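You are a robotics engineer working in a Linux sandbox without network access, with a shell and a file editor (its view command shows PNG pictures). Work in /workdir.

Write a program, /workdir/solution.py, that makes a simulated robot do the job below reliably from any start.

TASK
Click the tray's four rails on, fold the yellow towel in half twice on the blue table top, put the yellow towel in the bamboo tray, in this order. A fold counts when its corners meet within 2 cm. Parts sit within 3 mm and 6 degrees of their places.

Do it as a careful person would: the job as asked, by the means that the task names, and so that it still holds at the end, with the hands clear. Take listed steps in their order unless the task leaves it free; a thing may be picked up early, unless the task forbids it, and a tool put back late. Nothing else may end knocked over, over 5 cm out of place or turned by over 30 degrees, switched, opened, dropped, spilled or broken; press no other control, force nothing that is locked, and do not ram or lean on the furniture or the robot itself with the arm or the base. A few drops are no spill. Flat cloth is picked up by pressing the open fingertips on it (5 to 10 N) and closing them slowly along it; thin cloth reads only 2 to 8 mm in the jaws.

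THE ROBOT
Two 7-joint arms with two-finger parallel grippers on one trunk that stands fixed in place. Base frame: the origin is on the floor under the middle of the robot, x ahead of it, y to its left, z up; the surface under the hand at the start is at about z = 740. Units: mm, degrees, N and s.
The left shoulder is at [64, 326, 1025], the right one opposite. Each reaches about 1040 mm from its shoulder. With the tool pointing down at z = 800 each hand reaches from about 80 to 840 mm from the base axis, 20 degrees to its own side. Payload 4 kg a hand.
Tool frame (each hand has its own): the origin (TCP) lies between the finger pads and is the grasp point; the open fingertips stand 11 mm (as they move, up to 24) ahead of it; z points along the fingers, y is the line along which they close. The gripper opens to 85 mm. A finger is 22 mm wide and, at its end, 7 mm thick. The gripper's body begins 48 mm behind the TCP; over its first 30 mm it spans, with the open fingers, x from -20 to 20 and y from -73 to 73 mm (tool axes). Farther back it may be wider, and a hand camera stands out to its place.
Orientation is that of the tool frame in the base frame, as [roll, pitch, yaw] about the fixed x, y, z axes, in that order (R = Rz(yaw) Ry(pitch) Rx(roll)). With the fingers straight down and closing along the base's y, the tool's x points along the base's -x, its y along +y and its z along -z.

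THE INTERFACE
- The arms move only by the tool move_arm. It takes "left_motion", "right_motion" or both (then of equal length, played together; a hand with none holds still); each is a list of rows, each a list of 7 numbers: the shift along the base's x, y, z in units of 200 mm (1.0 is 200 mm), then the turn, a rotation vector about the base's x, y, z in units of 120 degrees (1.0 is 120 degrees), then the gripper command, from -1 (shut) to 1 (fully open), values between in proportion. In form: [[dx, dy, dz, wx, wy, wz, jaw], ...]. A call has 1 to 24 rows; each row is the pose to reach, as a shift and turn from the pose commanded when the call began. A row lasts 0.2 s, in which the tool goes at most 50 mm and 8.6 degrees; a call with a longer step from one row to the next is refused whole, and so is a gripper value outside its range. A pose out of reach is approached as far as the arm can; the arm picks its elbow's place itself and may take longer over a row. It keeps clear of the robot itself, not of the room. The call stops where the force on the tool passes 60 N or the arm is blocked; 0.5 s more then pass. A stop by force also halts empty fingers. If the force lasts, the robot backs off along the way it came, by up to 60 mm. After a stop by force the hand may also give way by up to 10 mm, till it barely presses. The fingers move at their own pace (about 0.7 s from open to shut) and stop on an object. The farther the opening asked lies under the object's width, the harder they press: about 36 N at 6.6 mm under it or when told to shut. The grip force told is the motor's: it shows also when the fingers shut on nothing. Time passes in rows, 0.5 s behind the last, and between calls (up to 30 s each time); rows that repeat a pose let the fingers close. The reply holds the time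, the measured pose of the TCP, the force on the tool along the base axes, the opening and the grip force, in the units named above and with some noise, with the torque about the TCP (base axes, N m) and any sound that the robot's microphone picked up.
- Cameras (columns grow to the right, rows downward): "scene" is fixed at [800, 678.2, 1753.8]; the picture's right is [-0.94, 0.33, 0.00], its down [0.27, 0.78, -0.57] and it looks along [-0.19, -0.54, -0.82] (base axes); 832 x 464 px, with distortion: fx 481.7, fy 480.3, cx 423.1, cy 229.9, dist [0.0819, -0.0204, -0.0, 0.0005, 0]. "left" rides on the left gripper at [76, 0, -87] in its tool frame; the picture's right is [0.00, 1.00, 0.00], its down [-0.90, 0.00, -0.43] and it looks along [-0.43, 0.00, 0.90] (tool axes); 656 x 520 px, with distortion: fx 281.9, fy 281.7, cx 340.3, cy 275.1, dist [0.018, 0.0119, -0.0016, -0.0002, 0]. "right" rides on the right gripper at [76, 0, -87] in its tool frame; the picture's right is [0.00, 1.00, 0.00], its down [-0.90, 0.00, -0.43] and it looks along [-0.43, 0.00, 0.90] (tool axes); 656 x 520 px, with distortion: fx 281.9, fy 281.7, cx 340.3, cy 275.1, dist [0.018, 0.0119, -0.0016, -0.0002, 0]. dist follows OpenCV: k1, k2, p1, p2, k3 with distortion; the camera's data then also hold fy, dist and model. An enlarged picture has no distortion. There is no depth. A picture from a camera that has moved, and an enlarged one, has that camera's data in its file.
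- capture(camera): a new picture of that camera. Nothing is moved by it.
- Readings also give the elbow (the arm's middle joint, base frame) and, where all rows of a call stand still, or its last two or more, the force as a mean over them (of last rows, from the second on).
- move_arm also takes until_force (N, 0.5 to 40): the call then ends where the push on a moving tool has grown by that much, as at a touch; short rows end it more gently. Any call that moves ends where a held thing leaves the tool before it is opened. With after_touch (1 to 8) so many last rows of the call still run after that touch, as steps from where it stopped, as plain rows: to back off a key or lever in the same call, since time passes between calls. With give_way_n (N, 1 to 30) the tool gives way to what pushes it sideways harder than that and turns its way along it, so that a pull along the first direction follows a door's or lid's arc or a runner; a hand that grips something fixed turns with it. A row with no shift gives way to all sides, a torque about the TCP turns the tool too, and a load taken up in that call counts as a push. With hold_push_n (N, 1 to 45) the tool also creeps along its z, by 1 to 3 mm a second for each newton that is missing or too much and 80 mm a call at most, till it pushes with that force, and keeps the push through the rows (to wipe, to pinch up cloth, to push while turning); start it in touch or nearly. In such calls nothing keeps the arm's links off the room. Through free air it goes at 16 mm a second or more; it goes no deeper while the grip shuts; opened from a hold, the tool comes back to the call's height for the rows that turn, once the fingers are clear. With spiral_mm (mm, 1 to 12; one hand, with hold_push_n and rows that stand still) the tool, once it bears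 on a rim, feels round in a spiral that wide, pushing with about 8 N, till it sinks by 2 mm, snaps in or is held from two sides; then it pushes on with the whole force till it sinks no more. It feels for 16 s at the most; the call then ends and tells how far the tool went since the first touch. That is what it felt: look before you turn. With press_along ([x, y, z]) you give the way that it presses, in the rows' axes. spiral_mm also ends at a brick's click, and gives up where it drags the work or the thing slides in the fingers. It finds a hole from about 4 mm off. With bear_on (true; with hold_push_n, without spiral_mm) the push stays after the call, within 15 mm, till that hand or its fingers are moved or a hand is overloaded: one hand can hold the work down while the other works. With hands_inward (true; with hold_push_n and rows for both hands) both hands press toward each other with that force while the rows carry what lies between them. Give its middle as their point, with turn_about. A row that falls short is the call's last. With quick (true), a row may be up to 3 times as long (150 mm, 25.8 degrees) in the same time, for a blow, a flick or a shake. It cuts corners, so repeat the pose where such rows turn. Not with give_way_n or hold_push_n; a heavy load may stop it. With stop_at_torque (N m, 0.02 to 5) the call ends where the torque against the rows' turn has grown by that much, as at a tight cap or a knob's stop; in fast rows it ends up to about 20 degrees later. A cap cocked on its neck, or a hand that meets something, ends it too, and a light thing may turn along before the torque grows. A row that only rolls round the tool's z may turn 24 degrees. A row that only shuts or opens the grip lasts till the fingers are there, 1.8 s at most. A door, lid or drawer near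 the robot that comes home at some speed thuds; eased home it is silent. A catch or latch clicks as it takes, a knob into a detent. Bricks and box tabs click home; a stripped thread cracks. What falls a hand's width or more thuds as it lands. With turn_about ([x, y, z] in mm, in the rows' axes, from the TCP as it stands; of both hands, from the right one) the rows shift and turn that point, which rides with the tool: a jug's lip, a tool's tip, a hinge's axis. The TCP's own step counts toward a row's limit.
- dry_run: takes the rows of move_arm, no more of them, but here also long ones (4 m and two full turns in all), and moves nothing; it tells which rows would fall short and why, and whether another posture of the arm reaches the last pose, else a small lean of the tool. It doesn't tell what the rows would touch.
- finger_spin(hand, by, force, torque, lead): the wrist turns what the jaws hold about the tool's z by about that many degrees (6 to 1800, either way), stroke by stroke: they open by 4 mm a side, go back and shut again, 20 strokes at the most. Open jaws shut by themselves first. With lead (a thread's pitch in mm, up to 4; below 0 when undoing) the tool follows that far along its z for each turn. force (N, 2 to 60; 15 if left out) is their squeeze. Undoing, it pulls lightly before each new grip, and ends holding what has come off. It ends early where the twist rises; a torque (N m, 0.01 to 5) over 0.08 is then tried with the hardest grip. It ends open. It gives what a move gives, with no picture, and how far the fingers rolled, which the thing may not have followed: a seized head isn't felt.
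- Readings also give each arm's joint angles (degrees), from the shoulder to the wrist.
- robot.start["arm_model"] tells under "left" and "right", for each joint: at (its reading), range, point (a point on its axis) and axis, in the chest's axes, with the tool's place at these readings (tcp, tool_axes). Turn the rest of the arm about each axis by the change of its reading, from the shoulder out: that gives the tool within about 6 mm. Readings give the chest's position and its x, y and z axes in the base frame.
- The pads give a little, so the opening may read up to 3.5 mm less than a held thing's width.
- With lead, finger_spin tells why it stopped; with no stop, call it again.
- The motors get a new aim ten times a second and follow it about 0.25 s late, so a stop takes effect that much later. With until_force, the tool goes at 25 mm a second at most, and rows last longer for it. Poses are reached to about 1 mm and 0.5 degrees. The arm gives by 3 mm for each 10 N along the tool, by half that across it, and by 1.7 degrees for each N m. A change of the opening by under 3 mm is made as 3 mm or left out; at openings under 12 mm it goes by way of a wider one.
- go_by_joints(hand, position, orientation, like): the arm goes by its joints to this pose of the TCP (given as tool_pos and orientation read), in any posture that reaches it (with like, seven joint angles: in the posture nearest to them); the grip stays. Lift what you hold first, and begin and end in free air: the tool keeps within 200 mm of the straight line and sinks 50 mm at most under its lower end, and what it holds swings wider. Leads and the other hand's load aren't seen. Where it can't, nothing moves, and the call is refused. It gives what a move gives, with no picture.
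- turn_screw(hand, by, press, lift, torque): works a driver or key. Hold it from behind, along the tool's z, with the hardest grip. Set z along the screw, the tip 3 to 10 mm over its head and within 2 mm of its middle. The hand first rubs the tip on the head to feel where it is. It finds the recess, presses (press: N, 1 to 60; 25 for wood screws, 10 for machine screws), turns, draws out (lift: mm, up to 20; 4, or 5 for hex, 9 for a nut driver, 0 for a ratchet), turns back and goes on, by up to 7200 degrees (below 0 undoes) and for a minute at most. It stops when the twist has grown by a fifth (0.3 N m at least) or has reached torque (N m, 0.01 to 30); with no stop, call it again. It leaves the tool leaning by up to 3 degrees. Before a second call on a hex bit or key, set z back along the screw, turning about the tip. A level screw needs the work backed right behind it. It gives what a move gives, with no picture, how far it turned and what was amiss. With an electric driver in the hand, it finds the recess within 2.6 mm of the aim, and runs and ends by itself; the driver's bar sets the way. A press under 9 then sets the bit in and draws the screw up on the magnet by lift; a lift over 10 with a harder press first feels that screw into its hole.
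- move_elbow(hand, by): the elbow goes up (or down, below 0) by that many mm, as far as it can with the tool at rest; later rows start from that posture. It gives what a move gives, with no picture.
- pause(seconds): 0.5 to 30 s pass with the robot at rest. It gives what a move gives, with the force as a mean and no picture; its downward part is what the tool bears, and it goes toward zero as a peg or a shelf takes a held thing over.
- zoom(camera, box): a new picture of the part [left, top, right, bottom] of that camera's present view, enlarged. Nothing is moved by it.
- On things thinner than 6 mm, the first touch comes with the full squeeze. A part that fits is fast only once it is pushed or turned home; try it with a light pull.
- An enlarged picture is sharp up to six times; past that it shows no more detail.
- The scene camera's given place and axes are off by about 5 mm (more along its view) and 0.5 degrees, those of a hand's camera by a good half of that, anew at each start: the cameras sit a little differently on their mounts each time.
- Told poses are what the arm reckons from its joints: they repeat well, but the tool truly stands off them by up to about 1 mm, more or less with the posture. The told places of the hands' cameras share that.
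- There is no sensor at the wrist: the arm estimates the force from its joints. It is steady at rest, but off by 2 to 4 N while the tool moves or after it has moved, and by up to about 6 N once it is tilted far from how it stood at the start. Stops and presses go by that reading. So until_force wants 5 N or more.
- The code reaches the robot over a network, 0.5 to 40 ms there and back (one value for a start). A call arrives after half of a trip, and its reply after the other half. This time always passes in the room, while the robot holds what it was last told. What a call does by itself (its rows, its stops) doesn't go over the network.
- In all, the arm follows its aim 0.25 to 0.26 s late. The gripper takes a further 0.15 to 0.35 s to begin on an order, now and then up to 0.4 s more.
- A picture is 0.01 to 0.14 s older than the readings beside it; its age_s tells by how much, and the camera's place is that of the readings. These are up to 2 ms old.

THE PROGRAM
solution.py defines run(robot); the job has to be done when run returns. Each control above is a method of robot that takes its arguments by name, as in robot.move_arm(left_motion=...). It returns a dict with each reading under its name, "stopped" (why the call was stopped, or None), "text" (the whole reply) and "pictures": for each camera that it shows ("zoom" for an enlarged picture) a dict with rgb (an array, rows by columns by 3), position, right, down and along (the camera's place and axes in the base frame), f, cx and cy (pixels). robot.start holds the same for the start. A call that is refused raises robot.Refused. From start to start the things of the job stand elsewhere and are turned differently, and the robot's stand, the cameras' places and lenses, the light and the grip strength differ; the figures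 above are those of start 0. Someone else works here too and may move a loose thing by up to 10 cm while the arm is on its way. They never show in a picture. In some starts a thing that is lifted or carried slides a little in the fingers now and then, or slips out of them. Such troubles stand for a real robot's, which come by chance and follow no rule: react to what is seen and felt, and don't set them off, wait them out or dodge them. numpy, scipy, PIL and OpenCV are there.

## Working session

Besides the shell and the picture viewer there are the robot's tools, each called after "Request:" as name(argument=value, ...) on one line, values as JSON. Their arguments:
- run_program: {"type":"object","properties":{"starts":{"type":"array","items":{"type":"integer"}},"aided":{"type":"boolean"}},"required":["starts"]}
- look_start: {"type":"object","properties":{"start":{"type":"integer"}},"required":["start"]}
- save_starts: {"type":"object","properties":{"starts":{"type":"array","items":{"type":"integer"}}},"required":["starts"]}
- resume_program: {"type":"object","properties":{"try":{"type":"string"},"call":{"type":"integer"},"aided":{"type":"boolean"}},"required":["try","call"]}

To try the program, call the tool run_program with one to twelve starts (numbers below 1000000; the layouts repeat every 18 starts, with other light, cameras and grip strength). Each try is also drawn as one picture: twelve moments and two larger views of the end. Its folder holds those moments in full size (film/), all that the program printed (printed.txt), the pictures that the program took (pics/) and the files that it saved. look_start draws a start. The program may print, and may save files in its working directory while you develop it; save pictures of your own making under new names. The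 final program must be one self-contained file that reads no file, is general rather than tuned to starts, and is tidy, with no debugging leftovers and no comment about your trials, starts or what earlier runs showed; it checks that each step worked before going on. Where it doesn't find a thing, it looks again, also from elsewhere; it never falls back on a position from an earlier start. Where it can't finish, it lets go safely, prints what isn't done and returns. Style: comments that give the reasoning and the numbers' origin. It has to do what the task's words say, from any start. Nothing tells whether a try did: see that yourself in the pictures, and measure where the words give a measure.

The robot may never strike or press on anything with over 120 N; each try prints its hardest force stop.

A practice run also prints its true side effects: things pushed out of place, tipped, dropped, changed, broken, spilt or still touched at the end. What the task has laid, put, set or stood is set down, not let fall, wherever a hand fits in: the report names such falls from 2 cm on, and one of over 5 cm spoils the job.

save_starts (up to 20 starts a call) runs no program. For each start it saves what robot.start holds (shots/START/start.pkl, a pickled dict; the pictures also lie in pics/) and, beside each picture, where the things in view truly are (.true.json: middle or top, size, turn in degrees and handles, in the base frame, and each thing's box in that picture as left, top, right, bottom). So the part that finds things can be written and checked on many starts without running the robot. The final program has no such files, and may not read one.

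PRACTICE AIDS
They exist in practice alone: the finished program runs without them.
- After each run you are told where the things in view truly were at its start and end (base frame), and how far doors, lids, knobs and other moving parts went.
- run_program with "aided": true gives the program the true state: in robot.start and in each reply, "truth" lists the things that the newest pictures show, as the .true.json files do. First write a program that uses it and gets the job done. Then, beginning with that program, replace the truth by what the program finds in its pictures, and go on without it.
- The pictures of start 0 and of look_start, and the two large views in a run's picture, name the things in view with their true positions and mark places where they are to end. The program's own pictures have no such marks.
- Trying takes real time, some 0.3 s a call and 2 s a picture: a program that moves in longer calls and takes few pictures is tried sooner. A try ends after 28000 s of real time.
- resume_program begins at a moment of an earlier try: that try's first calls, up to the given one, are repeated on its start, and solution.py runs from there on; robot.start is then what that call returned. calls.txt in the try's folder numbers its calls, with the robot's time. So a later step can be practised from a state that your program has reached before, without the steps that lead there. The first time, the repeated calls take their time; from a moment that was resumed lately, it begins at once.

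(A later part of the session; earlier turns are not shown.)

```bash
cd /workdir; cat dev/tray.py dev/rails.py
```

```text
# ---------------------------------------------------------------- seeing the tray

TRAY_HALF = np.array([150.0, 113.0])     # outer half length and half width
RIM = 14.0                               # width of the rim; the pins stand on its middle line
FLOOR_Z, RIM_Z, RAIL_TOP = 748.0, 766.0, 792.0
LONG, SHORT = 210.0, 140.0               # the rails' lengths


def slot(tray, k):
    """Middle, outward direction and rail length of side k of the tray (x, y, heading of its length)."""
    out = way(tray[2] + 90.0 * k)
    return tray[:2] + out * (TRAY_HALF[k % 2] - RIM / 2), out, (SHORT, LONG)[k % 2]


def search_tray(view, middle, reach):
    """The rectangle within reach of middle that has bamboo inside and, on most sides, none outside."""
    cell, best = 3.0, (0.0, None)
    level = grid(middle, 0, (reach + 200, reach + 200), RIM_Z - 8, cell)
    # The towel counts half: it may lie in the tray, but folded once it is also just the tray's size.
    wood = view.sample(level, ramp(view.red, 0.15, 0.3) * (1 - ramp(view.yellow - view.red, 0.3, 0.45) / 2) * view.seen)
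    blue = view.sample(level, view.blue)
    n = len(level)
    length, width = np.round(2 * TRAY_HALF / cell).astype(int)
    for heading in np.arange(0.0, 180.0, 2.0):
        turn = cv2.getRotationMatrix2D(((n - 1) / 2, (n - 1) / 2), -heading, 1.0)
        w, b = cv2.warpAffine(wood, turn, (n, n)), cv2.warpAffine(blue, turn, (n, n))
        # The neighbouring table is wood too: only blue all round tells the tray from it.
        blue_within = cv2.blur(b, (width, length))
        ring = (cv2.blur(b, (width + 10, length + 10)) * (width + 10) * (length + 10)
                - blue_within * width * length) / (10 * (width + length + 10))
        score = (cv2.blur(w, (width, length)) - 4 * blue_within).clip(0) ** 2 * ring
        i, j = np.unravel_index(score.argmax(), score.shape)
        if score[i, j] > best[0]:
            u, v = (np.array([i, j]) - (n - 1) / 2) * cell
            best = (score[i, j], np.array([*(middle + u * way(heading) + v * across(way(heading))), heading]))
    return best[1] if best[0] > 0.2 else None


def tray_outline(view, tray, filled, span):
    """Pixels on the tray's outline against the blue top, each with its side and height."""
    found = []
    for k in range(4):
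        _, out, length = slot(tray, k)
        base = tray[:2] + out * TRAY_HALF[k % 2]
        outside = (view.place[:2] - base) @ out
        if abs(outside) < 6:
            continue
        z = TABLE_Z if outside > 0 else RIM_Z       # from outside, the wall's foot is the outline
        t = np.arange(-TRAY_HALF[1 - k % 2] + 6, TRAY_HALF[1 - k % 2] - 5, 3.0)
        if k in filled and outside < 0:
            t = t[np.abs(t) > length / 2 + 4]
        points = at(base, z) + t[:, None] * at(across(out), 0)
        normals = np.tile(at(out, 0), (len(t), 1))
        points = points + view.edges(points, normals, span)[:, None] * normals
        sides = points[:, None] + np.array([-2.5, 2.5])[None, :, None] * normals[:, None]
        red, yellow = view.sample(sides, view.red), view.sample(sides, view.yellow)
        bamboo = (yellow[:, 0] - red[:, 0] > -0.03) & (yellow[:, 0] - red[:, 0] < 0.35)
        good = view.shows(sides).all(1) & bamboo & (red[:, 1] < np.minimum(red[:, 0] - 0.17, 0.2))
        found += [(*uv, k, z) for uv in view.pixels(points[good])]
    return np.array(found).reshape(-1, 4)


def fit_tray(views, tray, filled, mount=None):
    """Refine the tray's pose on its outline. Given a mount and views from several headings, the
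    camera's mounting error is solved with it. The pose is None if too little of the outline fits."""
    x = np.concatenate([tray, [0.0], [] if mount is None else mount])
    for span in (12.0, 5.0, 2.5):
        outlines = [tray_outline(v, x[:3], filled, span) for v in views]
        if sum(map(len, outlines)) < 20:
            return None, mount

        def misses(x):
            parts = []
            for view, o in zip(views, outlines):
                if mount is not None:
                    view.correct(x[4:])
                side = o[:, 2].astype(int)
                p = view.on_level(o[:, :2], o[:, 3])[:, :2] - x[:2]
                parts.append((p * way(x[2] + 90.0 * side).T).sum(1) - TRAY_HALF[side % 2] - x[3])
            # x[3] takes up the blur of the edge; the mount is told to about 3 mm and 0.3 degrees.
            parts.append(x[3:] / np.array([0.3, 3, 3, 3, 0.3, 0.3, 0.3])[:len(x) - 3])
            return np.concatenate(parts)

        x = least_squares(misses, x, loss="soft_l1", f_scale=0.3).x
    side = np.concatenate([o[:, 2] for o in outlines]) % 2
    close = np.abs(misses(x)[:len(side)]) < 1.2
    if close.mean() < 0.7 or min((close & (side == a)).sum() for a in (0, 1)) < 10:
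        return None, mount
    return x[:3], (None if mount is None else x[4:])


# ---------------------------------------------------------------- seeing the rails

BAR_WIDE, BAR_THICK, POST = 15.0, 12.0, 14.0    # a bar, with a hollow round post under each end
POST_IN = 10.0                                  # a post's axis lies this far from the rail's end
UPRIGHT, LYING, OVERTURNED = 0.0, 90.0, 180.0   # a lying rail has its posts to the left of its heading
BAR_HEIGHT = {UPRIGHT: POST + BAR_THICK / 2, LYING: BAR_WIDE / 2, OVERTURNED: BAR_THICK / 2}
OFF_HEIGHT = 8.0                                # a camera's told height may be off by this much

Rail = namedtuple("Rail", "middle heading length roll pitch", defaults=[0.0])     # middle: the bar's, in space


def axis_of(rail):
    level, rise = way(rail.pitch)
    return at(level * way(rail.heading), rise)


def foot_of(rail):
    return rail.middle[2] - BAR_HEIGHT[rail.roll]


def seated_rail(tray, k):
    middle, out, length = slot(tray, k)
    return Rail(at(middle, RIM_Z + BAR_HEIGHT[UPRIGHT]), angle(across(out)), length, UPRIGHT)


def rail_mask(view, rail):
    """The picture's window round the rail, and the share of each of its pixels that the rail covers."""
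    along, left = axis_of(rail), at(across(way(rail.heading)), 0)
    posts = way(rail.roll) @ [np.cross(left, along), left]
    frame = np.array([along, posts, np.cross(along, posts)])
    bar = np.array([[i, j, k] for i in (-1, 1) for j in (-1, 1) for k in (-1, 1)]) * 0.5
    ring = BAR_WIDE / 2 * way(np.arange(0, 360, 30))
    post = np.array([[u, n, w] for n in (BAR_THICK / 2, BAR_THICK / 2 + POST) for u, w in ring.T])
    end = np.array([rail.length / 2 - POST_IN, 0, 0])
    parts = [view.pixels(rail.middle + p @ frame)
             for p in (bar * [rail.length, BAR_THICK, BAR_WIDE], post + end, post - end)]
    size = np.array(view.seen.shape[::-1])
    low = np.clip(np.vstack(parts).min(0) - 1, 0, size - 2).astype(int)
    high = np.clip(np.vstack(parts).max(0) + 2, low + 1, size).astype(int)
    fine = np.zeros(3 * (high - low)[::-1], np.uint8)       # drawn three times as fine as the picture
    for p in parts:
        cv2.fillConvexPoly(fine, cv2.convexHull(np.round((p - low) * 3 + 1).astype(np.int32)), 255)
    cover = cv2.resize(fine, None, fx=1 / 3, fy=1 / 3, interpolation=cv2.INTER_AREA) / np.float32(255)
    return np.s_[low[1]:high[1], low[0]:high[0]], cover


def rail_coloured(view):
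    return ramp(view.red, 0.1, 0.3) * ramp(view.red - view.yellow, -0.04, 0.04) * view.seen


def blank(evidence, view, rail):
    window, cover = rail_mask(view, rail)
    spot = np.zeros(evidence.shape, np.uint8)
    spot[window] = cover > 0
    evidence[cv2.dilate(spot, disc(3)) > 0] = -0.2


def rail_evidence(view, bench):
    """+1 where a pixel speaks for a loose rail, -1 against. Beyond the top's edge the furniture is as
    brown as a rail, so that colour counts for nothing there."""
    # The side edges are taken from this very picture: they must be right to a pixel or two.
    rough = view.region(grid(bench.table, 0, TABLE_HALF + [-10, 10], TABLE_Z, 4.0).reshape(-1, 3))
    top = np.zeros(view.seen.shape, np.uint8)
    blue = cv2.findNonZero(cv2.morphologyEx((view.blue & rough).astype(np.uint8), cv2.MORPH_OPEN, disc(2)))
    if blue is not None:
        cv2.fillConvexPoly(top, cv2.convexHull(blue), 1)
    colour = rail_coloured(view)
    # Stripes in the shade of the towel's folds can look brown, but they are thinner than a rail.
    stripe = 5.0 * view.K[0, 0] / (view.place[2] - TABLE_Z)
    colour[cv2.morphologyEx((view.yellow - view.red > 0.25).astype(np.uint8), cv2.MORPH_CLOSE, disc(stripe)) > 0] = 0
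    evidence = (colour * cv2.erode(top, disc(1)) - (1 - colour) * view.seen).astype(np.float32)
    for k in bench.filled:
        blank(evidence, view, seated_rail(bench.tray, k))
    return evidence


def rail_score(view, evidence, rail):
    """The evidence under the rail's outline, in square mm of the table, and as a share of the outline."""
    window, cover = rail_mask(view, rail)
    total = float((evidence[window] * cover).sum())
    ray = rail.middle - view.place
    pixel = (ray @ view.R[2]) ** 3 / abs(ray[2]) / view.K[0, 0] ** 2
    return total * pixel, total / max(cover.sum(), 1.0)


def fit_rail(sights, guess, highest=TABLE_Z):
    """The rail near guess, in whichever way it lies, that best explains the pictures (each with its
    evidence; the first is the one from above). Its underside lies no higher than highest."""
    def merit(rail):
        masks = [rail_mask(view, rail) for view, _ in sights]
        return sum((evidence[window] * cover).sum() for (_, evidence), (window, cover) in zip(sights, masks))

    def neighbours(rail, step):
        for s in (step, -step):
            yield from (rail._replace(middle=rail.middle + s * at(way(rail.heading + a), 0)) for a in (0, 90))
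            yield rail._replace(heading=rail.heading + 0.6 * s)
            if len(sights) > 1 and TABLE_Z - 2 * OFF_HEIGHT < foot_of(rail) + s < highest + 2 * OFF_HEIGHT:
                yield rail._replace(middle=rail.middle + s * UP)
            if highest > TABLE_Z:
                yield rail._replace(pitch=rail.pitch + s)

    fits, ray = [], guess.middle - sights[0][0].place
    for roll, turn in ((UPRIGHT, 0), (LYING, 0), (LYING, 180), (OVERTURNED, 0)):
        slack = 1.5 * OFF_HEIGHT * (len(sights) > 1)
        heights = np.arange(TABLE_Z - slack, highest + slack + 1, 4.0) + BAR_HEIGHT[roll]
        rail = max((Rail(guess.middle + ray * (z - guess.middle[2]) / ray[2], guess.heading + turn, length, roll)
                    for z in heights for length in {guess.length, SHORT}), key=merit)
        best = merit(rail)
        for step in (6.0, 3.0, 1.5, 0.7):
            for _ in range(8):
                score, better = max(((merit(r), r) for r in neighbours(rail, step)), key=lambda fit: fit[0])
                if score <= best:
                    break
                best, rail = score, better
        fits.append((best, rail))
    return max(fits, key=lambda fit: fit[0])[1]


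def search_rail(view, evidence, middle, reach):
    """The rough place of the best rail within reach of middle: a bar, with or without posts at its side."""
    cell, best = 2.5, (-np.inf, None)
    flat = view.sample(grid(middle, 0, (reach + LONG / 2,) * 2, TABLE_Z + 12, cell), evidence)
    n = len(flat)
    too_far = np.hypot(*(np.indices((n, n)) - (n - 1) / 2)) * cell > reach
    for heading in np.arange(0.0, 180.0, 3.0):
        turned = cv2.warpAffine(flat, cv2.getRotationMatrix2D(((n - 1) / 2, (n - 1) / 2), -heading, 1.0), (n, n))
        post = cv2.boxFilter(turned, -1, (5, 5), normalize=False)
        for length in (SHORT, LONG):
            end = int((length / 2 - POST_IN) / cell)
            pair = np.roll(post, end, 0) + np.roll(post, -end, 0)
            score = (cv2.boxFilter(turned, -1, (5, int(length / cell) - 1), normalize=False)
                     + np.maximum(np.roll(pair, 5, 1), np.roll(pair, -5, 1)).clip(0))
            score[too_far] = -np.inf
            i, j = np.unravel_index(score.argmax(), score.shape)
            if score[i, j] > best[0]:
                u, v = (np.array([i, j]) - (n - 1) / 2) * cell
                xy = middle + u * way(heading) + v * across(way(heading))
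                best = (score[i, j], Rail(at(xy, TABLE_Z + BAR_HEIGHT[LYING]), heading, length, LYING))
    return best[1]


def find_rails(view, bench, middle, reach, most):
    """Loose rails, each with the share of it that shows plainly against the top or the tray."""
    evidence, found = rail_evidence(view, bench), []
    while len(found) < most:
        rail = fit_rail([(view, evidence)], search_rail(view, evidence, middle, reach))
        area, share = rail_score(view, evidence, rail)
        if area < 150:      # two posts alone show 400 square mm
            break
        found.append((rail, share))
        blank(evidence, view, rail)
    return found
```

```bash
cd /workdir; cat dev/railwork.py
```

```text
# ---------------------------------------------------------------- handling the tray

BAR_AHEAD = 12.0        # an upright rail's bar is held this far ahead of the TCP: the pads cover it
SEATED_Z = RIM_Z + BAR_HEIGHT[UPRIGHT] + BAR_AHEAD      # the TCP's height on a rail that is home
CARRY_Z = 865.0         # clear of the crumpled towel, which stands 70 high


def rails_shown(view, tray, sides):
    evidence = (2 * rail_coloured(view) - 1) * view.seen
    return {k for k in sides if rail_score(view, evidence, seated_rail(tray, k))[1] > 0.45}


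def update_tray(bench, *views):
    """Measure the tray afresh, and search round its old place if someone has moved it.
    Its sides keep their numbers."""
    tray, _ = fit_tray(views, bench.tray, bench.filled)
    if tray is None:
        rough = search_tray(views[0], bench.tray[:2], 160)
        if rough is None:
            return False
        rough[2] = bench.tray[2] + wrap(rough[2] - bench.tray[2], 180)
        tray, _ = fit_tray(views, rough, bench.filled)
    # The towel, folded once, has the tray's size, but it has no rails.
    if tray is None or (len(bench.filled) == 4 and not rails_shown(views[0], tray, bench.filled)):
        return False
    bench.tray = tray
    return True


def locate_tray(bench):
    """Look for the tray where it was, then over the whole top. Returns the picture that showed it."""
    for shift in (None, (-50, -280), (60, -330), (-60, -60), (-120, -400)):
        if shift:
            rough = search_tray(bench.look_at("right", bench.table + shift, 540), bench.table + shift, 330)
            if rough is None:
                continue
            if bench.tray is not None:
                rough[2] = bench.tray[2] + wrap(rough[2] - bench.tray[2], 180)
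            bench.tray = rough
        if bench.tray is not None:
            view = bench.look_at("right", bench.tray[:2], 430)
            if update_tray(bench, view):
                return view
    raise Stuck("the tray was not found")


def calibrate_on_tray(bench, hand):
    """The pins take a rail only within 1.5 mm, and a camera's told place is off by 3. Seen from
    three headings the tray must stay put, which gives the camera's true place."""
    for attempt in range(4):
        try:
            if attempt or bench.tray is None:
                locate_tray(bench)
            bearing = outward(hand, bench.tray)
            views = [bench.look_at(hand, bench.tray[:2], 300 + 25 * attempt, bearing + SIDE[hand] * turn)
                     for turn in (-120, 0, 120)]
        except Mishap as mishap:
            print("Trying again, because", mishap)
            continue
        tray, mount = fit_tray(views, bench.tray, bench.filled, np.zeros(6))
        if tray is not None:
            bench.tray, bench.mount[hand] = tray, mount
            return bench.go_empty(left=aside("left"))
    raise Stuck("the tray could not be measured")


def drag_tray(bench, goal):
    """Slide the tray to that pose by the middle of one side, and see where it came to stand."""
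    for _ in range(3):
        start = bench.tray.copy()
        if dist(start[:2], goal[:2]) < 12 and abs(goal[2] - start[2]) < 5:
            return
        stages = [start + (goal - start) * t for t in np.linspace(0, 1, 7)]
        # The side that stays nearest the shoulder is the surest to be in reach all the way.
        k = min(range(4), key=lambda k: max(dist(slot(t, k)[0], (420, -326)) for t in stages))
        z = SEATED_Z - 2 if k in bench.filled else FLOOR_Z + TIP + 4
        middle, out, _ = slot(stages[3], k)
        heading = heading_near("right", middle, angle(across(out)), 180) - stages[3][2]
        path = [pose(at(slot(t, k)[0], z), heading + t[2], opening=0) for t in stages]
        bench.move(right=changed(path[0], at(path[0], CARRY_Z), opening=40))
        if not take_hold(bench, "right", changed(path[0], opening=40)):
            locate_tray(bench)
            continue
        try:
            bench.move(right=path[1:], step=12, turn=4)
        finally:
            bench.grip("right", 40)
            bench.lift("right", CARRY_Z)
        locate_tray(bench)
    if dist(bench.tray[:2], goal[:2]) > 25 or abs(goal[2] - bench.tray[2]) > 12:
        raise Mishap("the tray did not follow the hand")


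def take_hold(bench, hand, q):
    """Come down on a rail or the tray's rim, feeling for the last stretch, and shut the jaws on it."""
    bench.move(**{hand: changed(q, shift=-30 * axes(q)[:, 2])})
    # The fingertips may meet the tray's floor or the table a little early, but nothing higher.
    if not bench.move(**{hand: q}, step=5, until_force=12) or bench.q[hand][2] < q[2] + 11:
        bench.grip(hand, 0)
        if holds_bar(bench, hand):
            return True
        bench.grip(hand, q[6])
    bench.lift(hand, CARRY_Z)
    return False


def holds_bar(bench, hand):
    return bench.q[hand][6] < 5 and 10 < bench.width(hand) < 22     # 13 to 15, or 19 over its edges


# ---------------------------------------------------------------- clicking the rails on

def can_reach(hand, xy):
    return in_reach(hand, pose(at(xy, CARRY_Z), 0))


def rail_ends(rail):
    return rail.middle[:2] + np.outer([1, -1], way(rail.heading)) * rail.length / 2


def hand_for(rail):
    """Only the right hand reaches the tray, and it needs the rail upright; the left can turn one over to it."""
    return "right" if rail.roll == UPRIGHT else "left"


def measure_rail(bench, hand, rough):
    """Look at a rail from the side and from above. That tells how it lies and, after a fall, how high."""
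    heading = heading_near(hand, rough.middle, rough.heading, 180)
    side = across(way(heading))
    side *= np.sign(side @ ([480, 100 * SIDE[hand]] - rough.middle[:2]))
    views = [bench.look_at(hand, rough.middle[:2] + s * side, 320, heading) for s in (180, 0)][::-1]
    close = find_rails(views[0], bench, rough.middle[:2], 60, 1)
    if not close:
        return None
    rail = close[0][0]
    round_it = grid(rail.middle, rail.heading, (rail.length / 2 + 15, 32), TABLE_Z, 8.0)[:, [0, -1]]
    alone = ((views[0].sample(round_it, views[0].red) < 0.15) | (bench.inside(round_it) < 12)).mean() > 0.95
    rail = fit_rail([(v, rail_evidence(v, bench)) for v in views], rail, TABLE_Z if alone else TABLE_Z + 70)
    if alone or foot_of(rail) < TABLE_Z + 6:
        rail = rail._replace(middle=at(rail.middle, TABLE_Z + BAR_HEIGHT[rail.roll]), pitch=0.0)
    return rail


def loose_rails(bench, skip):
    """Rough places of loose rails: those in the overview, then those that show from elsewhere."""
    def ranked(views):
        found = [f for v in views for f in find_rails(v, bench, v.place[:2] - [60, 0], 450, 6 - len(bench.filled))]
        # One that fell on the tray is in the way. Lying ones come next: they leave room to move the others.
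        found.sort(key=lambda f: (f[1] < 0.3, dist(f[0].middle[:2], bench.tray[:2]) > 190,
                                  f[0].roll != LYING, f[0].middle[1]))
        return [rail for rail, _ in found]

    first = ranked(bench.overview)
    yield from first[skip:] + first[:skip]
    for hand, shift in (("left", (90, 200)), ("right", (90, -200)), ("left", (-170, 50)), ("right", (-120, -380))):
        yield from ranked([bench.look_at(hand, bench.table + shift, 480)])


def spot_rail(bench, skip):
    """A loose rail and the hand that is to take it, which has measured it."""
    for rough in loose_rails(bench, skip):
        hand = hand_for(rough)
        if not can_reach(hand, rough.middle):
            hand = min(HANDS, key=lambda h: dist(rough.middle, SHOULDER[h]))
        rail = measure_rail(bench, hand, rough)
        if rail and hand_for(rail) != hand and can_reach(OTHER[hand], rail.middle):
            hand = OTHER[hand]
            rail = measure_rail(bench, hand, rail)
        if rail:
            return hand, rail
    raise Mishap("no loose rail was found")


def pick_rail(bench, hand, rail, along, lean=(0.0, 0.0)):
    """Take the rail that far from its middle along its heading and lift it. Returns the grasp."""
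    point = rail.middle + along * axis_of(rail)
    lean = lean + np.clip(rail.pitch, -25, 25) * way(rail.heading)
    q = reaching(hand, point, heading_near(hand, rail.middle, rail.heading, 180), lean, 34)
    # A rail that lies flat is taken with the fingertips 2 mm over the table.
    q[:3] = point - axes(q)[:, 2] * (BAR_AHEAD if rail.roll == UPRIGHT else TIP + 2 - BAR_HEIGHT[rail.roll])
    bench.move(**{hand: changed(q, shift=-90 * axes(q)[:, 2])})
    if not take_hold(bench, hand, q):
        raise Mishap("the jaws missed the rail")
    q = bench.q[hand].copy()
    bench.lift(hand, CARRY_Z)
    return q


def free_place(bench, hand):
    """Middle and heading for a rail on the open top, where both hands reach it."""
    cell = 5.0
    level = grid((520, 0), 0, (300, 450), TABLE_Z, cell)
    votes = sum(v.sample(level, 2.0 * v.blue - v.seen) for v in bench.overview)
    room = ndimage.distance_transform_edt((votes > 0) & (bench.inside(level) > 20)) * cell
    spots = np.array([p for p in level[::3, ::3, :2].reshape(-1, 2)
                      if p[0] > 330 and all(dist(p, SHOULDER[h][:2]) < 670 for h in HANDS)])
    places = []
    for heading in range(0, 180, 15):
        line = spots[:, None] + np.linspace(-LONG / 2, LONG / 2, 15)[:, None] * way(heading)
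        clear = ndimage.map_coordinates(room, np.moveaxis(line - level[0, 0, :2], 2, 0) / cell, order=1).min(1)
        # 55 mm all round is room enough; beyond that the shorter way is better.
        merit = np.minimum(clear, 55) - 0.01 * np.linalg.norm(spots - bench.q[hand][:2], axis=1)
        places.append((merit.max(), heading, spots[merit.argmax()]))
    _, heading, spot = max(places)
    return spot, heading_near(hand, spot, heading, 180)


def set_down(bench, hand, along=0.0):
    """Put the held rail, whose middle lies that far toward the camera, on a free part of the top."""
    spot, heading = free_place(bench, hand)
    q = pose(at(spot - along * way(heading), CARRY_Z), heading, opening=0)
    bench.lift(hand, CARRY_Z)
    bench.move(**{hand: q})
    bench.move(**{hand: changed(q, at(q, 800))})
    bench.move(**{hand: changed(q, at(q, 752))}, step=5, until_force=6)
    bench.grip(hand, 36)
    bench.lift(hand, CARRY_Z)


def move_rail(bench, hand, rail, shift):
    """Move a rail into the open: from the top's edge, from on top of something, or toward the other hand.
    shift moves the grasp along it."""
    ends = rail_ends(rail)
    inner = 1.0 if bench.inside(ends[0]) > bench.inside(ends[1]) else -1.0
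    along = np.clip(shift + inner * (rail.length / 2 - 60) * (bench.inside(ends).min() < 12),
                    35 - rail.length / 2, rail.length / 2 - 35)     # between the posts
    point, side = rail.middle[:2] + along * way(rail.heading), across(way(rail.heading))
    # Things stand 6 cm beyond the edge, and the knuckles are as wide: the hand leans away from them.
    side *= np.sign(bench.inside(point - side) - bench.inside(point + side))
    grasp = pick_rail(bench, hand, rail, along, 15 * side * (bench.inside(point) < 30))
    set_down(bench, hand, -along * way(rail.heading) @ way(grasp[3]))


def hand_over(bench, rail):
    """The left hand takes the rail and passes it to the right one. Each leans 45 degrees toward the
    other, so the rail comes a quarter turn nearer to upright."""
    grasp = pick_rail(bench, "left", rail, -30.0)      # between the middle and a short rail's post
    place = np.array([max(bench.table[0] - 120, 480.0), bench.table[1] + 30, CARRY_Z + 15])
    turned = abs(wrap(grasp[3] - rail.heading)) > 90
    giver = pose(place, -180.0 * turned, (0, -45), 0)
    giver[:3] += [-30, 0, 0] - axes(giver)[:, 2] * (grasp[2] - rail.middle[2])
    taker = pose(place, 0, (0, 45), 40)
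    taker[:3] += [12, 0, 0] - axes(taker)[:, 2] * BAR_AHEAD
    ready = changed(taker, shift=-90 * axes(taker)[:, 2])
    bench.move(left=giver, right=ready)
    bench.move(right=taker, step=25)
    bench.grip("right", 0)
    if not holds_bar(bench, "right"):
        bench.grip("right", 40)
        bench.move(right=ready)
        raise Mishap("the right hand missed the rail")
    bench.grip("left", 40)
    bench.move(left=changed(bench.q["left"], shift=-90 * axes(giver)[:, 2]))


def rail_in_hand(view, q, length):
    """How far toward the camera the held rail's middle lies from the TCP, from where its end shows."""
    evidence = (2 * rail_coloured(view) - 1) * view.seen
    shifts = np.arange(-40.0, 106.0 - length / 2, 0.25)     # the picture ends 107 ahead of the TCP
    rails = [Rail(q[:3] + at(s * way(q[3]), -BAR_AHEAD), q[3], length, UPRIGHT) for s in shifts]
    merits = [(evidence[window] * cover).sum() for window, cover in (rail_mask(view, r) for r in rails)]
    k = int(np.argmax(ndimage.gaussian_filter1d(merits, 2.0)))
    if not 4 < k < len(shifts) - 4 or rail_score(view, evidence, rails[k])[1] < -0.1:
        raise Mishap("the rail does not sit right in the hand")
    return shifts[k] + 1.2      # its rounded end makes it look that much shorter


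def seat_rail(bench, length):
    """Press the rail that the right hand holds onto the pins of a free side, until it clicks."""
    sides = [k for k in range(4) if k not in bench.filled and slot(bench.tray, k)[2] == length]
    if not sides:
        raise Mishap("the rail's length was misjudged")
    k = max(sides, key=lambda k: dist(slot(bench.tray, k)[0], SHOULDER["right"][:2]))
    for attempt in range(4):
        middle, out, _ = slot(bench.tray, k)
        heading = heading_near("right", middle, angle(across(out)), 180)
        # The whole tray only fits in the picture crosswise. From the last pose, the held rail's end
        # shows against the tray's light floor.
        looks = [(heading, 30, 1000)]
        if length == LONG:
            looks = [(heading_near("right", middle, heading + 90, 180), 30, 1000), (heading, 100, 970)]
        views, before = [], bench.tray
        for turn, back, z in looks:
            bench.move(right=pose(at(before[:2] - back * way(turn), z), turn, opening=0), left=aside("left"))
            views.append(bench.look("right"))
        if not update_tray(bench, *views):
            raise Mishap("the tray is not where it was")
        if dist(before[:2], bench.tray[:2]) > 25:
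            continue
        shift = rail_in_hand(views[-1], bench.q["right"], length)
        middle, out, _ = slot(bench.tray, k)
        heading += wrap(angle(across(out)) - heading, 180)
        # The posts meet the pins' tips 10 mm above home.
        home = pose(at(middle - shift * way(heading), SEATED_Z), heading, opening=0)
        bench.move(right=[changed(home, shift=(0, 0, z)) for z in (60, 28)])
        clicks = bench.clicks
        if bench.move(right=changed(home, shift=(0, 0, -12)), step=3, until_force=8):
            feel = {"spiral_mm": 3} if attempt else {}
            bench.move(right=bench.q["right"], rest=8, hold_push_n=30 + 3 * attempt, **feel)
        if bench.clicks > clicks:
            bench.filled.add(k)
            bench.grip("right", 40)
            bench.lift("right", CARRY_Z)
            return
        bench.lift("right", CARRY_Z)
    raise Mishap("the rail did not click home")


def empty_hands(bench):
    """After a mishap, a rail that a hand still holds goes back on the table."""
    for hand in sorted(HANDS, key=lambda h: holds_bar(bench, h)):
        if holds_bar(bench, hand):
            bench.move(**{OTHER[hand]: aside(OTHER[hand])})
            set_down(bench, hand)
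        elif bench.q[hand][6] < 5 or bench.q[hand][2] < CARRY_Z - 5:
            bench.grip(hand, 40)
            bench.lift(hand, CARRY_Z + 40)


def check_rails(bench):
    """Strike off each side whose rail does not show in its place."""
    view = locate_tray(bench)
    bench.filled = rails_shown(view, bench.tray, bench.filled)


def bring_tray_in_reach(bench):
    sides = [slot(bench.tray, k)[0] for k in range(4) if k not in bench.filled]
    beyond = max(dist(m, SHOULDER["right"][:2]) for m in sides) - 690
    if beyond > 0:
        drag_tray(bench, bench.tray - [*(beyond + 25) * way(outward("right", bench.tray)), 0])
    return beyond > 0


def click_rails_on(bench):
    calibrate_on_tray(bench, "right")
    calibrate_on_tray(bench, "left")
    mishaps = 0     # in a row; what fails again is tried with another grasp, then with another rail
    for _ in range(32):
        try:
            empty_hands(bench)
            if len(bench.filled) == 4:
                check_rails(bench)
            if len(bench.filled) == 4:
                return
            if not update_tray(bench, bench.look_over()[1]):
                locate_tray(bench)
            if bring_tray_in_reach(bench):
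                continue
            hand, rail = spot_rail(bench, mishaps // 5)
            if (mishaps > 1 or hand != hand_for(rail) or foot_of(rail) > TABLE_Z + 1
                    or bench.inside(rail_ends(rail)).min() < 12):
                move_rail(bench, hand, rail, (0, 0, 35, -35, 0)[mishaps % 5])
            elif hand == "left":
                hand_over(bench, rail)
            else:       # a little toward the camera, so that even a long rail's end is in the picture
                pick_rail(bench, hand, rail, 14 * way(heading_near(hand, rail.middle, rail.heading, 180) - rail.heading)[0])
            if holds_bar(bench, "right") and rail.roll != OVERTURNED:
                seat_rail(bench, rail.length)
            mishaps = 0
        except Mishap as mishap:
            print("Trying again, because", mishap)
            mishaps += 1
    raise Stuck("not all rails went on")


def survey(bench):
    for hand in HANDS:
        bench.reset_posture(hand, viewing(hand, (560.0, 280.0 * SIDE[hand], TABLE_Z), 0, 560))
    bench.move(**{h: changed(bench.q[h], opening=85) for h in HANDS})
    bench.table = find_table([bench.look(hand) for hand in HANDS])
```

```bash
cd /workdir; for d in runs/085_*; do echo $d | cut -c6-; grep -E "TRIAL \(|FOLD1|IRON1" $d/log.txt | cut -c1-110; done
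```

```text
085_start203
[344 478s] TRIAL (0.90 -5.00) crease (10.5 0.00)
[354 488s] TRIAL (0.93 -10.2) crease (1.50 2.00)
[363 497s] FOLD1 [322.  230.8 323.9 226.7] [ 5.5 13.2 13.2  5.5] 10.9 misfit 13.6
[399 538s] IRON1 [319.3 231.6 320.8 220.9] [3.3 5.7 5.7 5.3] 8.55 misfit 15.3
[435 579s] IRON1 [317.8 227.4 320.7 224.6] [3.3 3.  6.9 6.9] 3.51 misfit 6.86
085_start204
[520 682s] TRIAL (0.90 -5.00) crease (1.50 1.00)
[529 690s] FOLD1 [323.7 228.1 317.5 225.9] [4.5 4.5 3.7 3.6] 1.40 misfit 8.19
[565 732s] IRON1 [319.2 224.  319.3 228.3] [3.6 2.6 3.8 3.8] 4.62 misfit 8.53
[601 777s] IRON1 [317.1 221.5 319.1 228.8] [3.7 3.1 5.2 5.2] 7.42 misfit 9.51
085_start205
[405 547s] TRIAL (0.90 -5.00) crease (6.50 -3.00)
[415 558s] TRIAL (0.91 -9.75) crease (1.50 1.00)
[424 566s] FOLD1 [326.3 228.  319.7 229.5] [4.9 7.7 7.7 5.7] 8.82 misfit 11.1
[460 609s] IRON1 [322.1 227.3 321.6 226.9] [3.4 6.1 7.3 4.8] 4.49 misfit 7.27
[496 652s] IRON1 [320.1 222.8 321.7 229.5] [3.3 4.7 4.7 4.5] 1.61 misfit 10.9
085_start206
[305 409s] TRIAL (0.90 -5.00) crease (4.50 1.00)
[315 420s] TRIAL (0.91 -6.75) crease (0.50 0.00)
[324 428s] FOLD1 [318.5 227.5 323.1 226.1] [ 4.9 12.4 12.4  5.6] 11.2 misfit 12.4
[362 476s] IRON1 [317.2 228.9 324.7 225.8] [ 2.5 10.3 10.3  5. ] 10.3 misfit 10.3
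[398 518s] IRON1 [316.8 224.9 325.  228.3] [3.1 8.7 8.7 6.3] 2.66 misfit 9.03
085_start207
[354 479s] TRIAL (0.90 -5.00) crease (-1.50 -1.00)
[363 487s] FOLD1 [323.9 228.2 317.7 224.9] [2.  8.3 8.3 3.1] 4.22 misfit 8.32
[401 532s] IRON1 [318.2 223.8 321.  226.3] [3.4 7.  7.  3.4] 0.17 misfit 7.02
[437 571s] IRON1 [316.6 223.5 321.  227. ] [2.1 5.  5.  2.9] 0.78 misfit 6.10
085_start208
[439 600s] TRIAL (0.90 -5.00) crease (6.50 3.00)
[449 611s] TRIAL (0.93 -6.75) crease (2.50 -1.00)
[458 620s] FOLD1 [319.  229.4 321.6 226.2] [3.9 8.2 8.2 3.9] 11.7 misfit 10.8
[496 669s] IRON1 [316.4 229.2 323.5 225.6] [3.4 6.8 6.8 3.4] 9.10 misfit 10.3
[532 711s] IRON1 [316.7 227.7 323.5 226.8] [2.7 5.7 5.7 4.2] 6.45 misfit 7.54
085_start209
[221 336s] TRIAL (0.90 -5.00) crease (-7.50 -3.00)
[231 349s] TRIAL (0.87 -2.75) crease (-2.50 -3.00)
[240 357s] FOLD1 [317.1 229.4 314.6 222.6] [ 3.9 10.4 10.4  3.9] 5.54 misfit 10.7
[276 398s] IRON1 [316.6 223.6 320.  226.1] [3.6 4.1 4.1 3.6] 1.65 misfit 4.14
[312 441s] IRON1 [317.7 223.7 321.7 228.7] [2.7 5.1 5.1 2.9] 1.59 misfit 9.47
085_start210
[371 532s] TRIAL (0.90 -5.00) crease (1.50 -13.0)
[381 543s] TRIAL (0.87 -12.2) crease (0.50 -1.00)
[390 552s] FOLD1 [326.2 226.4 316.6 227.5] [4.1 4.1 4.3 4.3] 4.16 misfit 9.23
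[426 594s] IRON1 [319.5 227.4 320.4 225.6] [3.6 4.  4.2 4.2] 0.94 misfit 6.74
[462 637s] IRON1 [320.4 224.8 319.4 228.3] [2.9 3.6 3.  2.7] 0.38 misfit 8.64
085_start211
[328 424s] TRIAL (0.90 -5.00) crease (6.50 0.00)
[338 434s] TRIAL (0.92 -8.25) crease (7.50 -1.00)
[348 446s] TRIAL (0.94 -12.5) crease (-5.50 1.00)
[358 457s] TRIAL (0.92 -9.25) crease (1.50 0.00)
[367 466s] FOLD1 [325.1 228.  317.2 218.6] [3.6 4.6 4.2 4.7] 1.21 misfit 10.7
[403 508s] IRON1 [315.3 223.9 323.3 213.2] [2.2 5.5 6.1 9.3] 1.06 misfit 21.5
[439 550s] IRON1 [315.6 224.7 325.4 213.5] [2.3 5.4 3.9 4.8] 6.59 misfit 21.0
085_start212
[564 750s] TRIAL (0.90 -5.00) crease (5.50 2.00)
[574 761s] TRIAL (0.92 -6.75) crease (4.50 -1.00)
[584 772s] TRIAL (0.93 -9.50) crease (-4.50 -1.00)
[594 783s] TRIAL (0.91 -7.75) crease (1.50 -1.00)
[603 792s] FOLD1 [325.8 226.6 312.8 224.5] [6.5 4.3 3.4 6.5] 3.89 misfit 8.75
[639 834s] IRON1 [318.9 227.7 317.8 225.2] [4.5 3.6 2.7 4.5] 1.15 misfit 7.46
[675 876s] IRON1 [316.  229.1 320.2 225.5] [3.3 4.8 3.5 3.3] 0.01 misfit 10.2
085_start213
[339 471s] TRIAL (0.90 -5.00) crease (8.50 -4.00)
[349 482s] TRIAL (0.91 -11.2) crease (4.50 0.00)
[359 493s] TRIAL (0.92 -13.5) crease (4.50 0.00)
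[369 504s] TRIAL (0.94 -15.8) crease (-5.50 -1.00)
[379 514s] TRIAL (0.92 -13.5) crease (4.50 -2.00)
[388 523s] FOLD1 [321.3 226.3 319.4 225.8] [2.4 6.2 6.2 2.5] 3.07 misfit 6.18
[424 565s] IRON1 [319.7 224.4 321.8 224.4] [3.  5.9 5.9 3.5] 4.37 misfit 5.92
[460 608s] IRON1 [323.2 223.8 321.5 222.9] [2.5 4.7 4.7 3.6] 2.49 misfit 6.22
085_start214
[383 536s] TRIAL (0.90 -5.00) crease (2.50 -1.00)
[392 544s] FOLD1 [326.4 228.4 313.1 225.5] [5.4 4.3 4.3 7.5] 7.45 misfit 9.40
[428 588s] IRON1 [321.6 226.9 318.9 225.6] [3.8 4.8 4.8 4.6] 4.41 misfit 5.89
[464 632s] IRON1 [318.3 224.7 319.4 224.6] [2.7 4.2 4.2 3.9] 4.87 misfit 4.20
```

```bash
cd /workdir; cat dev/dbg.py | head -60; cat dev/q.sh dev/xq.py 2>/dev/null | head -40; grep -n -E "TRIAL \(|open|off|FOLD1|IRON1|at C" runs/085_start213/log.txt | cut -c1-220 | head -20; ls runs/085_start213/*.pkl | tr '\n' ' '; nproc
```

```text
# ---- development only
import time as _time, pickle as _pickle, json as _json, functools as _ft, traceback as _tb
_LOG = open('log.txt', 'w'); _B=[None]; _N=[0]; _TRUTH=[[]]
def log(*a):
    with np.printoptions(precision=1, suppress=True, linewidth=250, floatmode='maxprec'):
        t=_B[0].reply['time_s'] if _B[0] is not None and hasattr(_B[0],'reply') else 0
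        print(f'[{_N[0]} {t:.0f}s]',*[_fmt(x) for x in a], file=_LOG, flush=True)
def _fmt(x):
    if isinstance(x,(float,np.floating)): return f'{x:.2f}' if abs(x)<10 else f'{x:.1f}'
    if isinstance(x,(tuple,list)): return '('+' '.join(str(_fmt(y)) for y in x)+')'
    if isinstance(x,np.ndarray) and x.size>24: return f'<{x.shape}>'
    if isinstance(x,(View,Bench)): return ''
    return x
print_=print
def print(*a,**k):
    if 'file' not in k: log('PRINT',*a)
    print_(*a,**k)
def truth(name,r=None):
    return [t for t in (_TRUTH[0] if r is None else r.get('truth', [])) if name in t['name'] and 'centre' in t]
class _Robot:
    def __init__(s,r): s.r=r; s.start=r.start; s.Refused=r.Refused
    def __getattr__(s,n):
        f=getattr(s.r,n)
        def g(**k):
            _N[0]+=1; r=f(**k)
            if n in('capture','zoom'): _TRUTH[0]=r.get('truth',[])
            elif n!='dry_run':
                st=r.get('stopped')
                print_(_N[0],n,round(r['time_s']),*[np.round(r[h+k]).astype(int).tolist() for h in HANDS for k in('_tool_pos','_joint angles','_elbow')],file=_J,flush=True)
                if n=='go_by_joints' and _N[0]>2: log('  reset',k['hand'])
                if (st and 'as much as was asked' not in st) or r.get('heard'): log('  STOP' if st else '  heard',(st or '').replace('; the commanded pose is now the measured one','')[:200],r.get('heard'))
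                if 'out of reach' in r['text']: log('  REACH',[l for l in r['text'].split('\n') if 'out of reach' in l or 'joint angles' in l],_B[0].q)
            return r
        return g
_init=Bench.__init__
def _i(self,robot): _B[0]=self; _init(self,_Robot(robot))
Bench.__init__=_i
def trace(*names,after=None):
    for n in names:
        def mk(n,f):
            def g(*a,**k):
                if after is None: log('>',n,*a[1:])
                r=f(*a,**k)
                if after is not None: log('<',n,r,*after(r,*a))
                return r
            return g
        globals()[n]=mk(n,globals()[n])
def brief(A,h,tag=''):
    log('  ',tag,h,A.q[h],'w',A.width(h),'F',np.array(A.reply[h+'_ft_force']))
def joints(A): log('    joints',np.round(A.reply['left_joint angles']),np.round(A.reply['right_joint angles']))
def _near(name,p):
    T=truth(name)
    if not T: return None
    t=min(T,key=lambda t:dist(t['centre'][:2],p[:2])); return (np.array(t['centre']),t['yaw'],t['tilt'])
trace('move_rail','hand_over','seat_rail','drag_tray','set_down')
trace('measure_rail',after=lambda r,b,h,g:[h,'true',r and _near('rail',r.middle)])
trace('calibrate_on_tray',after=lambda r,b,h:[b.tray,b.mount[h][:3],10*b.mount[h][3:],'true',_near('bamboo',b.tray),'table',b.table])
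trace('rail_in_hand',after=lambda r,v,q,l:['true',(lambda t:t and ((t[0][:2]-q[:2])@way(q[3]),(t[0][:2]-q[:2])@across(way(q[3])),q[2]-t[0][2],t[2]))(_near('rail',q)),'tray',_B[0].tray,_near('bamboo',q)])
#!/bin/sh
# q.sh FROM [grep]: logs of all runs from that number on
cd /workdir; for d in runs/*; do n=$(basename $d | cut -c1-3); [ $n -ge $1 ] && { echo "== $d"; grep -v "reset\|press_down\|^$" $d/log.txt | grep "${2:-.}" | sed 's/^\[[0-9]* [0-9]*s\] //' | cut -c1-200; }; done; date
def popq():
    L=open('/workdir/dev/queue').read().split('\n'); open('/workdir/dev/queue','w').write('\n'.join(L[1:])); log('VARIANT',L[0]); return eval('dict('+L[0]+')')
def rel(A,tag,pic=0,frame=None):
    mid=(tip_of(A.q['left'])+tip_of(A.q['right']))/2; e=unit((A.q['left']-A.q['right'])[:2])
    if frame: mid,e=frame
    if pic: zoom(A,(mid+at(mid,740))/2,pic)
    else: A.robot.capture(camera='scene')
    t=truth('towel')[0]; c=np.array(t['own_corners']); D=np.linalg.norm(c[:,None]-c,axis=2).round().astype(int)
    r=np.column_stack([(c[:,:2]-mid[:2])@e,(c[:,:2]-mid[:2])@-across(e),c[:,2]-740]).round().astype(int)
    log(tag,str(r.tolist()).replace(', ',','),[D[0,1],D[1,2],D[2,3],D[3,0],D[0,2],D[1,3]],'w',A.width('left'),A.width('right'),'z',round(mid[2]-740),int(t['top_z']-740))
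    return mid,e
47:[339 471s] TRIAL (0.90 -5.00) crease (8.50 -4.00)
48:[340 471s]   at C [[505,-23,53],[418,-21,2],[419,294,3],[505,285,57]] (101 315 102 308 332 323) w 2.30 2.30 tips [[505,269,55],[506,-8,55]] top 72
50:[349 482s] TRIAL (0.91 -11.2) crease (4.50 0.00)
51:[350 482s]   at C [[511,-29,53],[422,-22,2],[416,294,3],[502,278,57]] (103 316 103 307 340 315) w 2.30 2.30 tips [[502,262,56],[512,-14,55]] top 73
53:[359 493s] TRIAL (0.92 -13.5) crease (4.50 0.00)
54:[360 493s]   at C [[510,-31,53],[423,-22,2],[416,294,3],[500,276,57]] (101 316 101 307 342 313) w 2.30 2.30 tips [[501,260,55],[511,-16,55]] top 72
56:[369 504s] TRIAL (0.94 -15.8) crease (-5.50 -1.00)
57:[370 504s]   at C [[510,-33,53],[423,-22,2],[416,294,3],[502,274,57]] (101 316 103 307 344 311) w 2.30 2.30 tips [[503,258,55],[511,-18,55]] top 72
59:[379 514s] TRIAL (0.92 -13.5) crease (4.50 -2.00)
60:[380 514s]   at C [[510,-30,53],[423,-22,2],[416,294,3],[500,277,57]] (101 316 101 307 341 314) w 2.30 2.30 tips [[501,261,55],[511,-15,54]] top 72
61:[383 517s]   open [[437,-15,3],[423,-22,2],[415,295,1],[427,291,3]] (16 317 13 306 311 313) w 43.9 44.5 tips [[446,277,31],[459,3,39]] top 25
62:[385 520s]   off [[437,-15,3],[423,-22,2],[415,295,1],[427,291,3]] (16 317 13 306 311 313) w 43.9 44.5 tips [[445,279,112],[459,2,120]] top 25
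64:[388 523s] FOLD1 [321.3 226.3 319.4 225.8] [2.4 6.2 6.2 2.5] 3.07 misfit 6.18
66:[424 565s] IRON1 [319.7 224.4 321.8 224.4] [3.  5.9 5.9 3.5] 4.37 misfit 5.92
68:[460 608s] IRON1 [323.2 223.8 321.5 222.9] [2.5 4.7 4.7 3.6] 2.49 misfit 6.22
76:[483 641s]   open [[449,-24,3],[426,-31,2],[405,284,1],[401,285,2]] (24 316 4 313 311 317) w 43.9 40.0 tips [[611,1,5],[456,-46,22]] top 18
77:[485 643s]   off [[449,-24,3],[426,-31,2],[405,284,1],[401,285,2]] (24 316 4 313 311 317) w 43.9 40.0 tips [[612,1,85],[456,-46,22]] top 18
91:[553 729s]   open [[454,-32,3],[431,-39,2],[410,276,1],[408,278,2]] (24 316 3 313 311 318) w 44.5 40.0 tips [[612,-8,3],[460,-53,22]] top 19
92:[555 732s]   off [[454,-32,3],[431,-39,2],[410,276,1],[408,278,2]] (24 316 3 313 311 318) w 44.5 40.0 tips [[612,-8,85],[460,-53,22]] top 19
110:[651 861s]   at C [[507,-14,56],[502,-37,50],[530,-51,1],[507,-45,1]] (24 58 24 63 70 50) w 4.40 3.20 tips [[553,140,35],[489,0,39]] top 58
runs/085_start213/state163.pkl runs/085_start213/state185.pkl runs/085_start213/state201.pkl runs/085_start213/state213.pkl runs/085_start213/state229.pkl runs/085_start213/state243.pkl runs/085_start213/state257.pkl runs/085_start213/state273.pkl runs/085_start213/state287.pkl runs/085_start213/state303.pkl runs/085_start213/state317.pkl runs/085_start213/state388.pkl runs/085_start213/state424.pkl runs/085_start213/state460.pkl runs/085_start213/state493.pkl runs/085_start213/state529.pkl runs/085_start213/state563.pkl runs/085_start213/state599.pkl runs/085_start213/state659.pkl runs/085_start213/state676.pkl runs/085_start213/state704.pkl 2
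```

```bash
cd /workdir; sed -n '/TRIAL (0.90/,/FOLD2/p' runs/085_start211/log.txt | cut -c1-200 | head -32; ls runs/085_start211/pics | tail -75 | tr '\n' ' '; cat dev/pic.py; cat dev/mont.py; sed -n 355,368p runs/085_start211/calls.txt | cut -c1-150
```

```text
[328 424s] TRIAL (0.90 -5.00) crease (6.50 0.00)
[329 424s]   at C [[509,-33,58],[424,-28,2],[424,284,12],[505,276,56]] (102 312 93 309 331 319) w 2.40 2.40 tips [[505,261,55],[509,-15,55]] top 73
[334 430s]    corners ([418.6 283.2] [422.4 -27.2])
[338 434s] TRIAL (0.92 -8.25) crease (7.50 -1.00)
[339 434s]   at C [[509,-36,57],[425,-28,2],[424,284,12],[505,274,56]] (101 312 93 310 334 317) w 2.40 2.40 tips [[506,258,54],[509,-18,54]] top 72
[344 441s]    corners ([418.2 283.4] [422.6 -28.1])
[348 446s] TRIAL (0.94 -12.5) crease (-5.50 1.00)
[349 446s]   at C [[510,-40,59],[425,-28,2],[424,284,12],[506,268,56]] (103 312 94 308 338 312) w 2.40 2.40 tips [[506,253,55],[510,-23,55]] top 73
[354 452s]    corners ([418.4 283.5] [423.1 -27.4])
[358 457s] TRIAL (0.92 -9.25) crease (1.50 0.00)
[359 457s]   at C [[510,-36,58],[425,-28,2],[424,284,12],[506,273,57]] (102 312 94 309 335 317) w 2.40 2.40 tips [[506,258,56],[510,-19,55]] top 73
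[362 460s]   open [[435,-21,3],[425,-28,2],[421,284,5],[430,282,4]] (12 312 9 303 305 310) w 44.0 44.0 tips [[450,270,32],[458,-5,39]] top 32
[364 462s]   off [[435,-21,3],[425,-28,2],[421,284,5],[430,282,4]] (12 312 9 303 305 310) w 44.0 44.0 tips [[450,270,112],[458,-7,119]] top 32
[367 466s] see 0.51 [[435,-21,743],[425,-28,742],[421,284,745],[430,282,744]] (12 312 9 303 305 310) 0.49 772
[367 466s] FOLD1 [325.1 228.  317.2 218.6] [3.6 4.6 4.2 4.7] 1.21 misfit 10.7
[403 508s] see 0.50 [[445,-24,743],[427,-32,742],[411,285,742],[408,283,750]] (20 317 9 309 311 316) 0.49 757
[403 508s] IRON1 [315.3 223.9 323.3 213.2] [2.2 5.5 6.1 9.3] 1.06 misfit 21.5
[439 550s] see 0.50 [[435,-20,743],[422,-28,742],[409,288,741],[395,292,741]] (15 316 15 315 309 321) 0.48 757
[439 550s] IRON1 [315.6 224.7 325.4 213.5] [2.3 5.4 3.9 4.8] 6.59 misfit 21.0
[446 560s]   pinched [[450,-27,3],[441,-37,2],[419,279,1],[405,283,2]] (13 317 15 313 308 322) w 3.20 85.2 tips [[605,21,2],[399,-400,256]] top 28
[446 560s]    corners ([629.8 -13.6])
[450 568s]    guess [418.3 -28.9] seen [442.7 -38.6]
[451 568s]   under [[453,-27,3],[443,-38,2],[419,277,1],[405,281,2]] (15 316 15 312 306 321) w 2.80 70.4 tips [[593,25,55],[505,-18,32]] top 81
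[451 568s]    entry 64.6
[454 572s]   entered [[457,-25,3],[457,-35,2],[419,277,1],[405,281,2]] (10 314 15 310 304 320) w 2.80 85.2 tips [[594,25,55],[527,51,36]] top 81
[458 576s]   scooped [[443,-28,20],[436,-34,14],[419,276,1],[404,280,1]] (11 311 16 311 306 316) w 2.80 2.40 tips [[593,26,55],[459,-2,8]] top 80
[461 582s]   carried [[643,-90,338],[643,-100,338],[688,-82,36],[643,-74,30]] (10 306 46 308 305 309) w 2.80 2.40 tips [[711,63,307],[650,-67,317]] top 349
[468 593s]    corners ([623.6 159.1] [522. -48.])
[472 596s] TRIAL 0.90 crease (163.5 181.5)
[473 596s]   at C [[492,-22,55],[492,-31,54],[541,-32,1],[524,-51,3]] (9 72 26 68 74 63) w 2.80 2.40 tips [[539,137,35],[480,3,39]] top 64
[476 599s]   open [[516,-32,30],[517,-41,29],[540,-37,1],[522,-55,3]] (9 36 26 36 38 30) w 44.0 24.0 tips [[588,115,8],[497,-6,23]] top 34
[478 602s]   off [[520,-39,5],[529,-44,4],[540,-38,2],[522,-55,3]] (10 13 25 16 20 13) w 44.0 24.0 tips [[588,115,88],[534,-27,73]] top 25
401_scene.png 403_scene.json 403_scene.png 406_right.json 406_right.png 410_right.json 410_right.png 422_right.json 422_right.png 435_right.json 435_right.png 443_right.json 443_right.png 447_right.json 447_right.png 460_right.json 460_right.png 473_right.json 473_right.png 481_right.json 481_right.png 484_left.json 484_left.png 488_scene.json 488_scene.png 492_right.json 492_right.png 493_scene.json 493_scene.png 496_scene.json 496_scene.png 497_right.json 497_right.png 500_scene.json 500_scene.png 503_scene.json 503_scene.png 509_left.json 509_left.png 510_right.json 510_right.png 513_left.json 513_left.png 514_right.json 514_right.png 515_scene.json 515_scene.png 518_scene.json 518_scene.png 520_scene.json 520_scene.png 523_right.json 523_right.png 526_right.json 526_right.png 537_right.json 537_right.png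 541_right.json 541_right.png 544_left.json 544_left.png 545_right.json 545_right.png 549_scene.json 549_scene.png 551_scene.json 551_scene.png 562_scene.json 562_scene.png 564_scene.json 564_scene.png 566_scene.json 566_scene.png 569_right.json 569_right.png import sys,glob,re
# python3 dev/pic.py RUN_startN call... -> picture files of these calls
d='/workdir/runs/'+sys.argv[1]
caps=[int(l.split()[0]) for l in open(d+'/calls.txt') if re.search(r'capture|zoom',l) and l.split()[0].isdigit()]
pp=sorted([p for p in glob.glob(d+'/pics/*.png') if not p.split('/')[-1].startswith('000')],key=lambda p:int(p.split('/')[-1].split('_')[0]))
print(*[pp[caps.index(int(c))] for c in sys.argv[2:]])
import sys,cv2,numpy as np,os
# usage: mont.py out cols width files...
out=sys.argv[1]; cols=int(sys.argv[2]); W=int(sys.argv[3]); fs=sys.argv[4:]
ims=[]
for f in fs:
    im=cv2.imread(f); h=int(im.shape[0]*W/im.shape[1]); im=cv2.resize(im,(W,h),interpolation=cv2.INTER_AREA if W<im.shape[1] else cv2.INTER_CUBIC)
    cv2.putText(im,os.path.basename(f)[:-4],(4,14),0,0.45,(0,0,255),1); ims.append(im)
rows=[]
for i in range(0,len(ims),cols):
    r=ims[i:i+cols]; H=max(x.shape[0] for x in r)
    r=[np.pad(x,((0,H-x.shape[0]),(0,0),(0,0))) for x in r]+[np.zeros((H,W,3),np.uint8)]*(cols-len(r))
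    rows.append(np.hstack(r))
cv2.imwrite(out,np.vstack(rows))
355 454.5 s move_arm
356 457.3 s move_arm
357 457.3 s capture
358 457.4 s capture
359 457.4 s capture
360 458.7 s move_arm
361 460.0 s move_arm
362 460.0 s capture
363 462.5 s move_arm
364 462.5 s capture
365 462.5 s dry_run
366 465.6 s move_arm
367 465.6 s capture
368 465.8 s dry_run
```

```bash
cd /workdir; python3 dev/mont.py pics/m.png 2 656 $(python3 dev/pic.py 085_start211 354 358 367 439)
```

```text
(no output)
```

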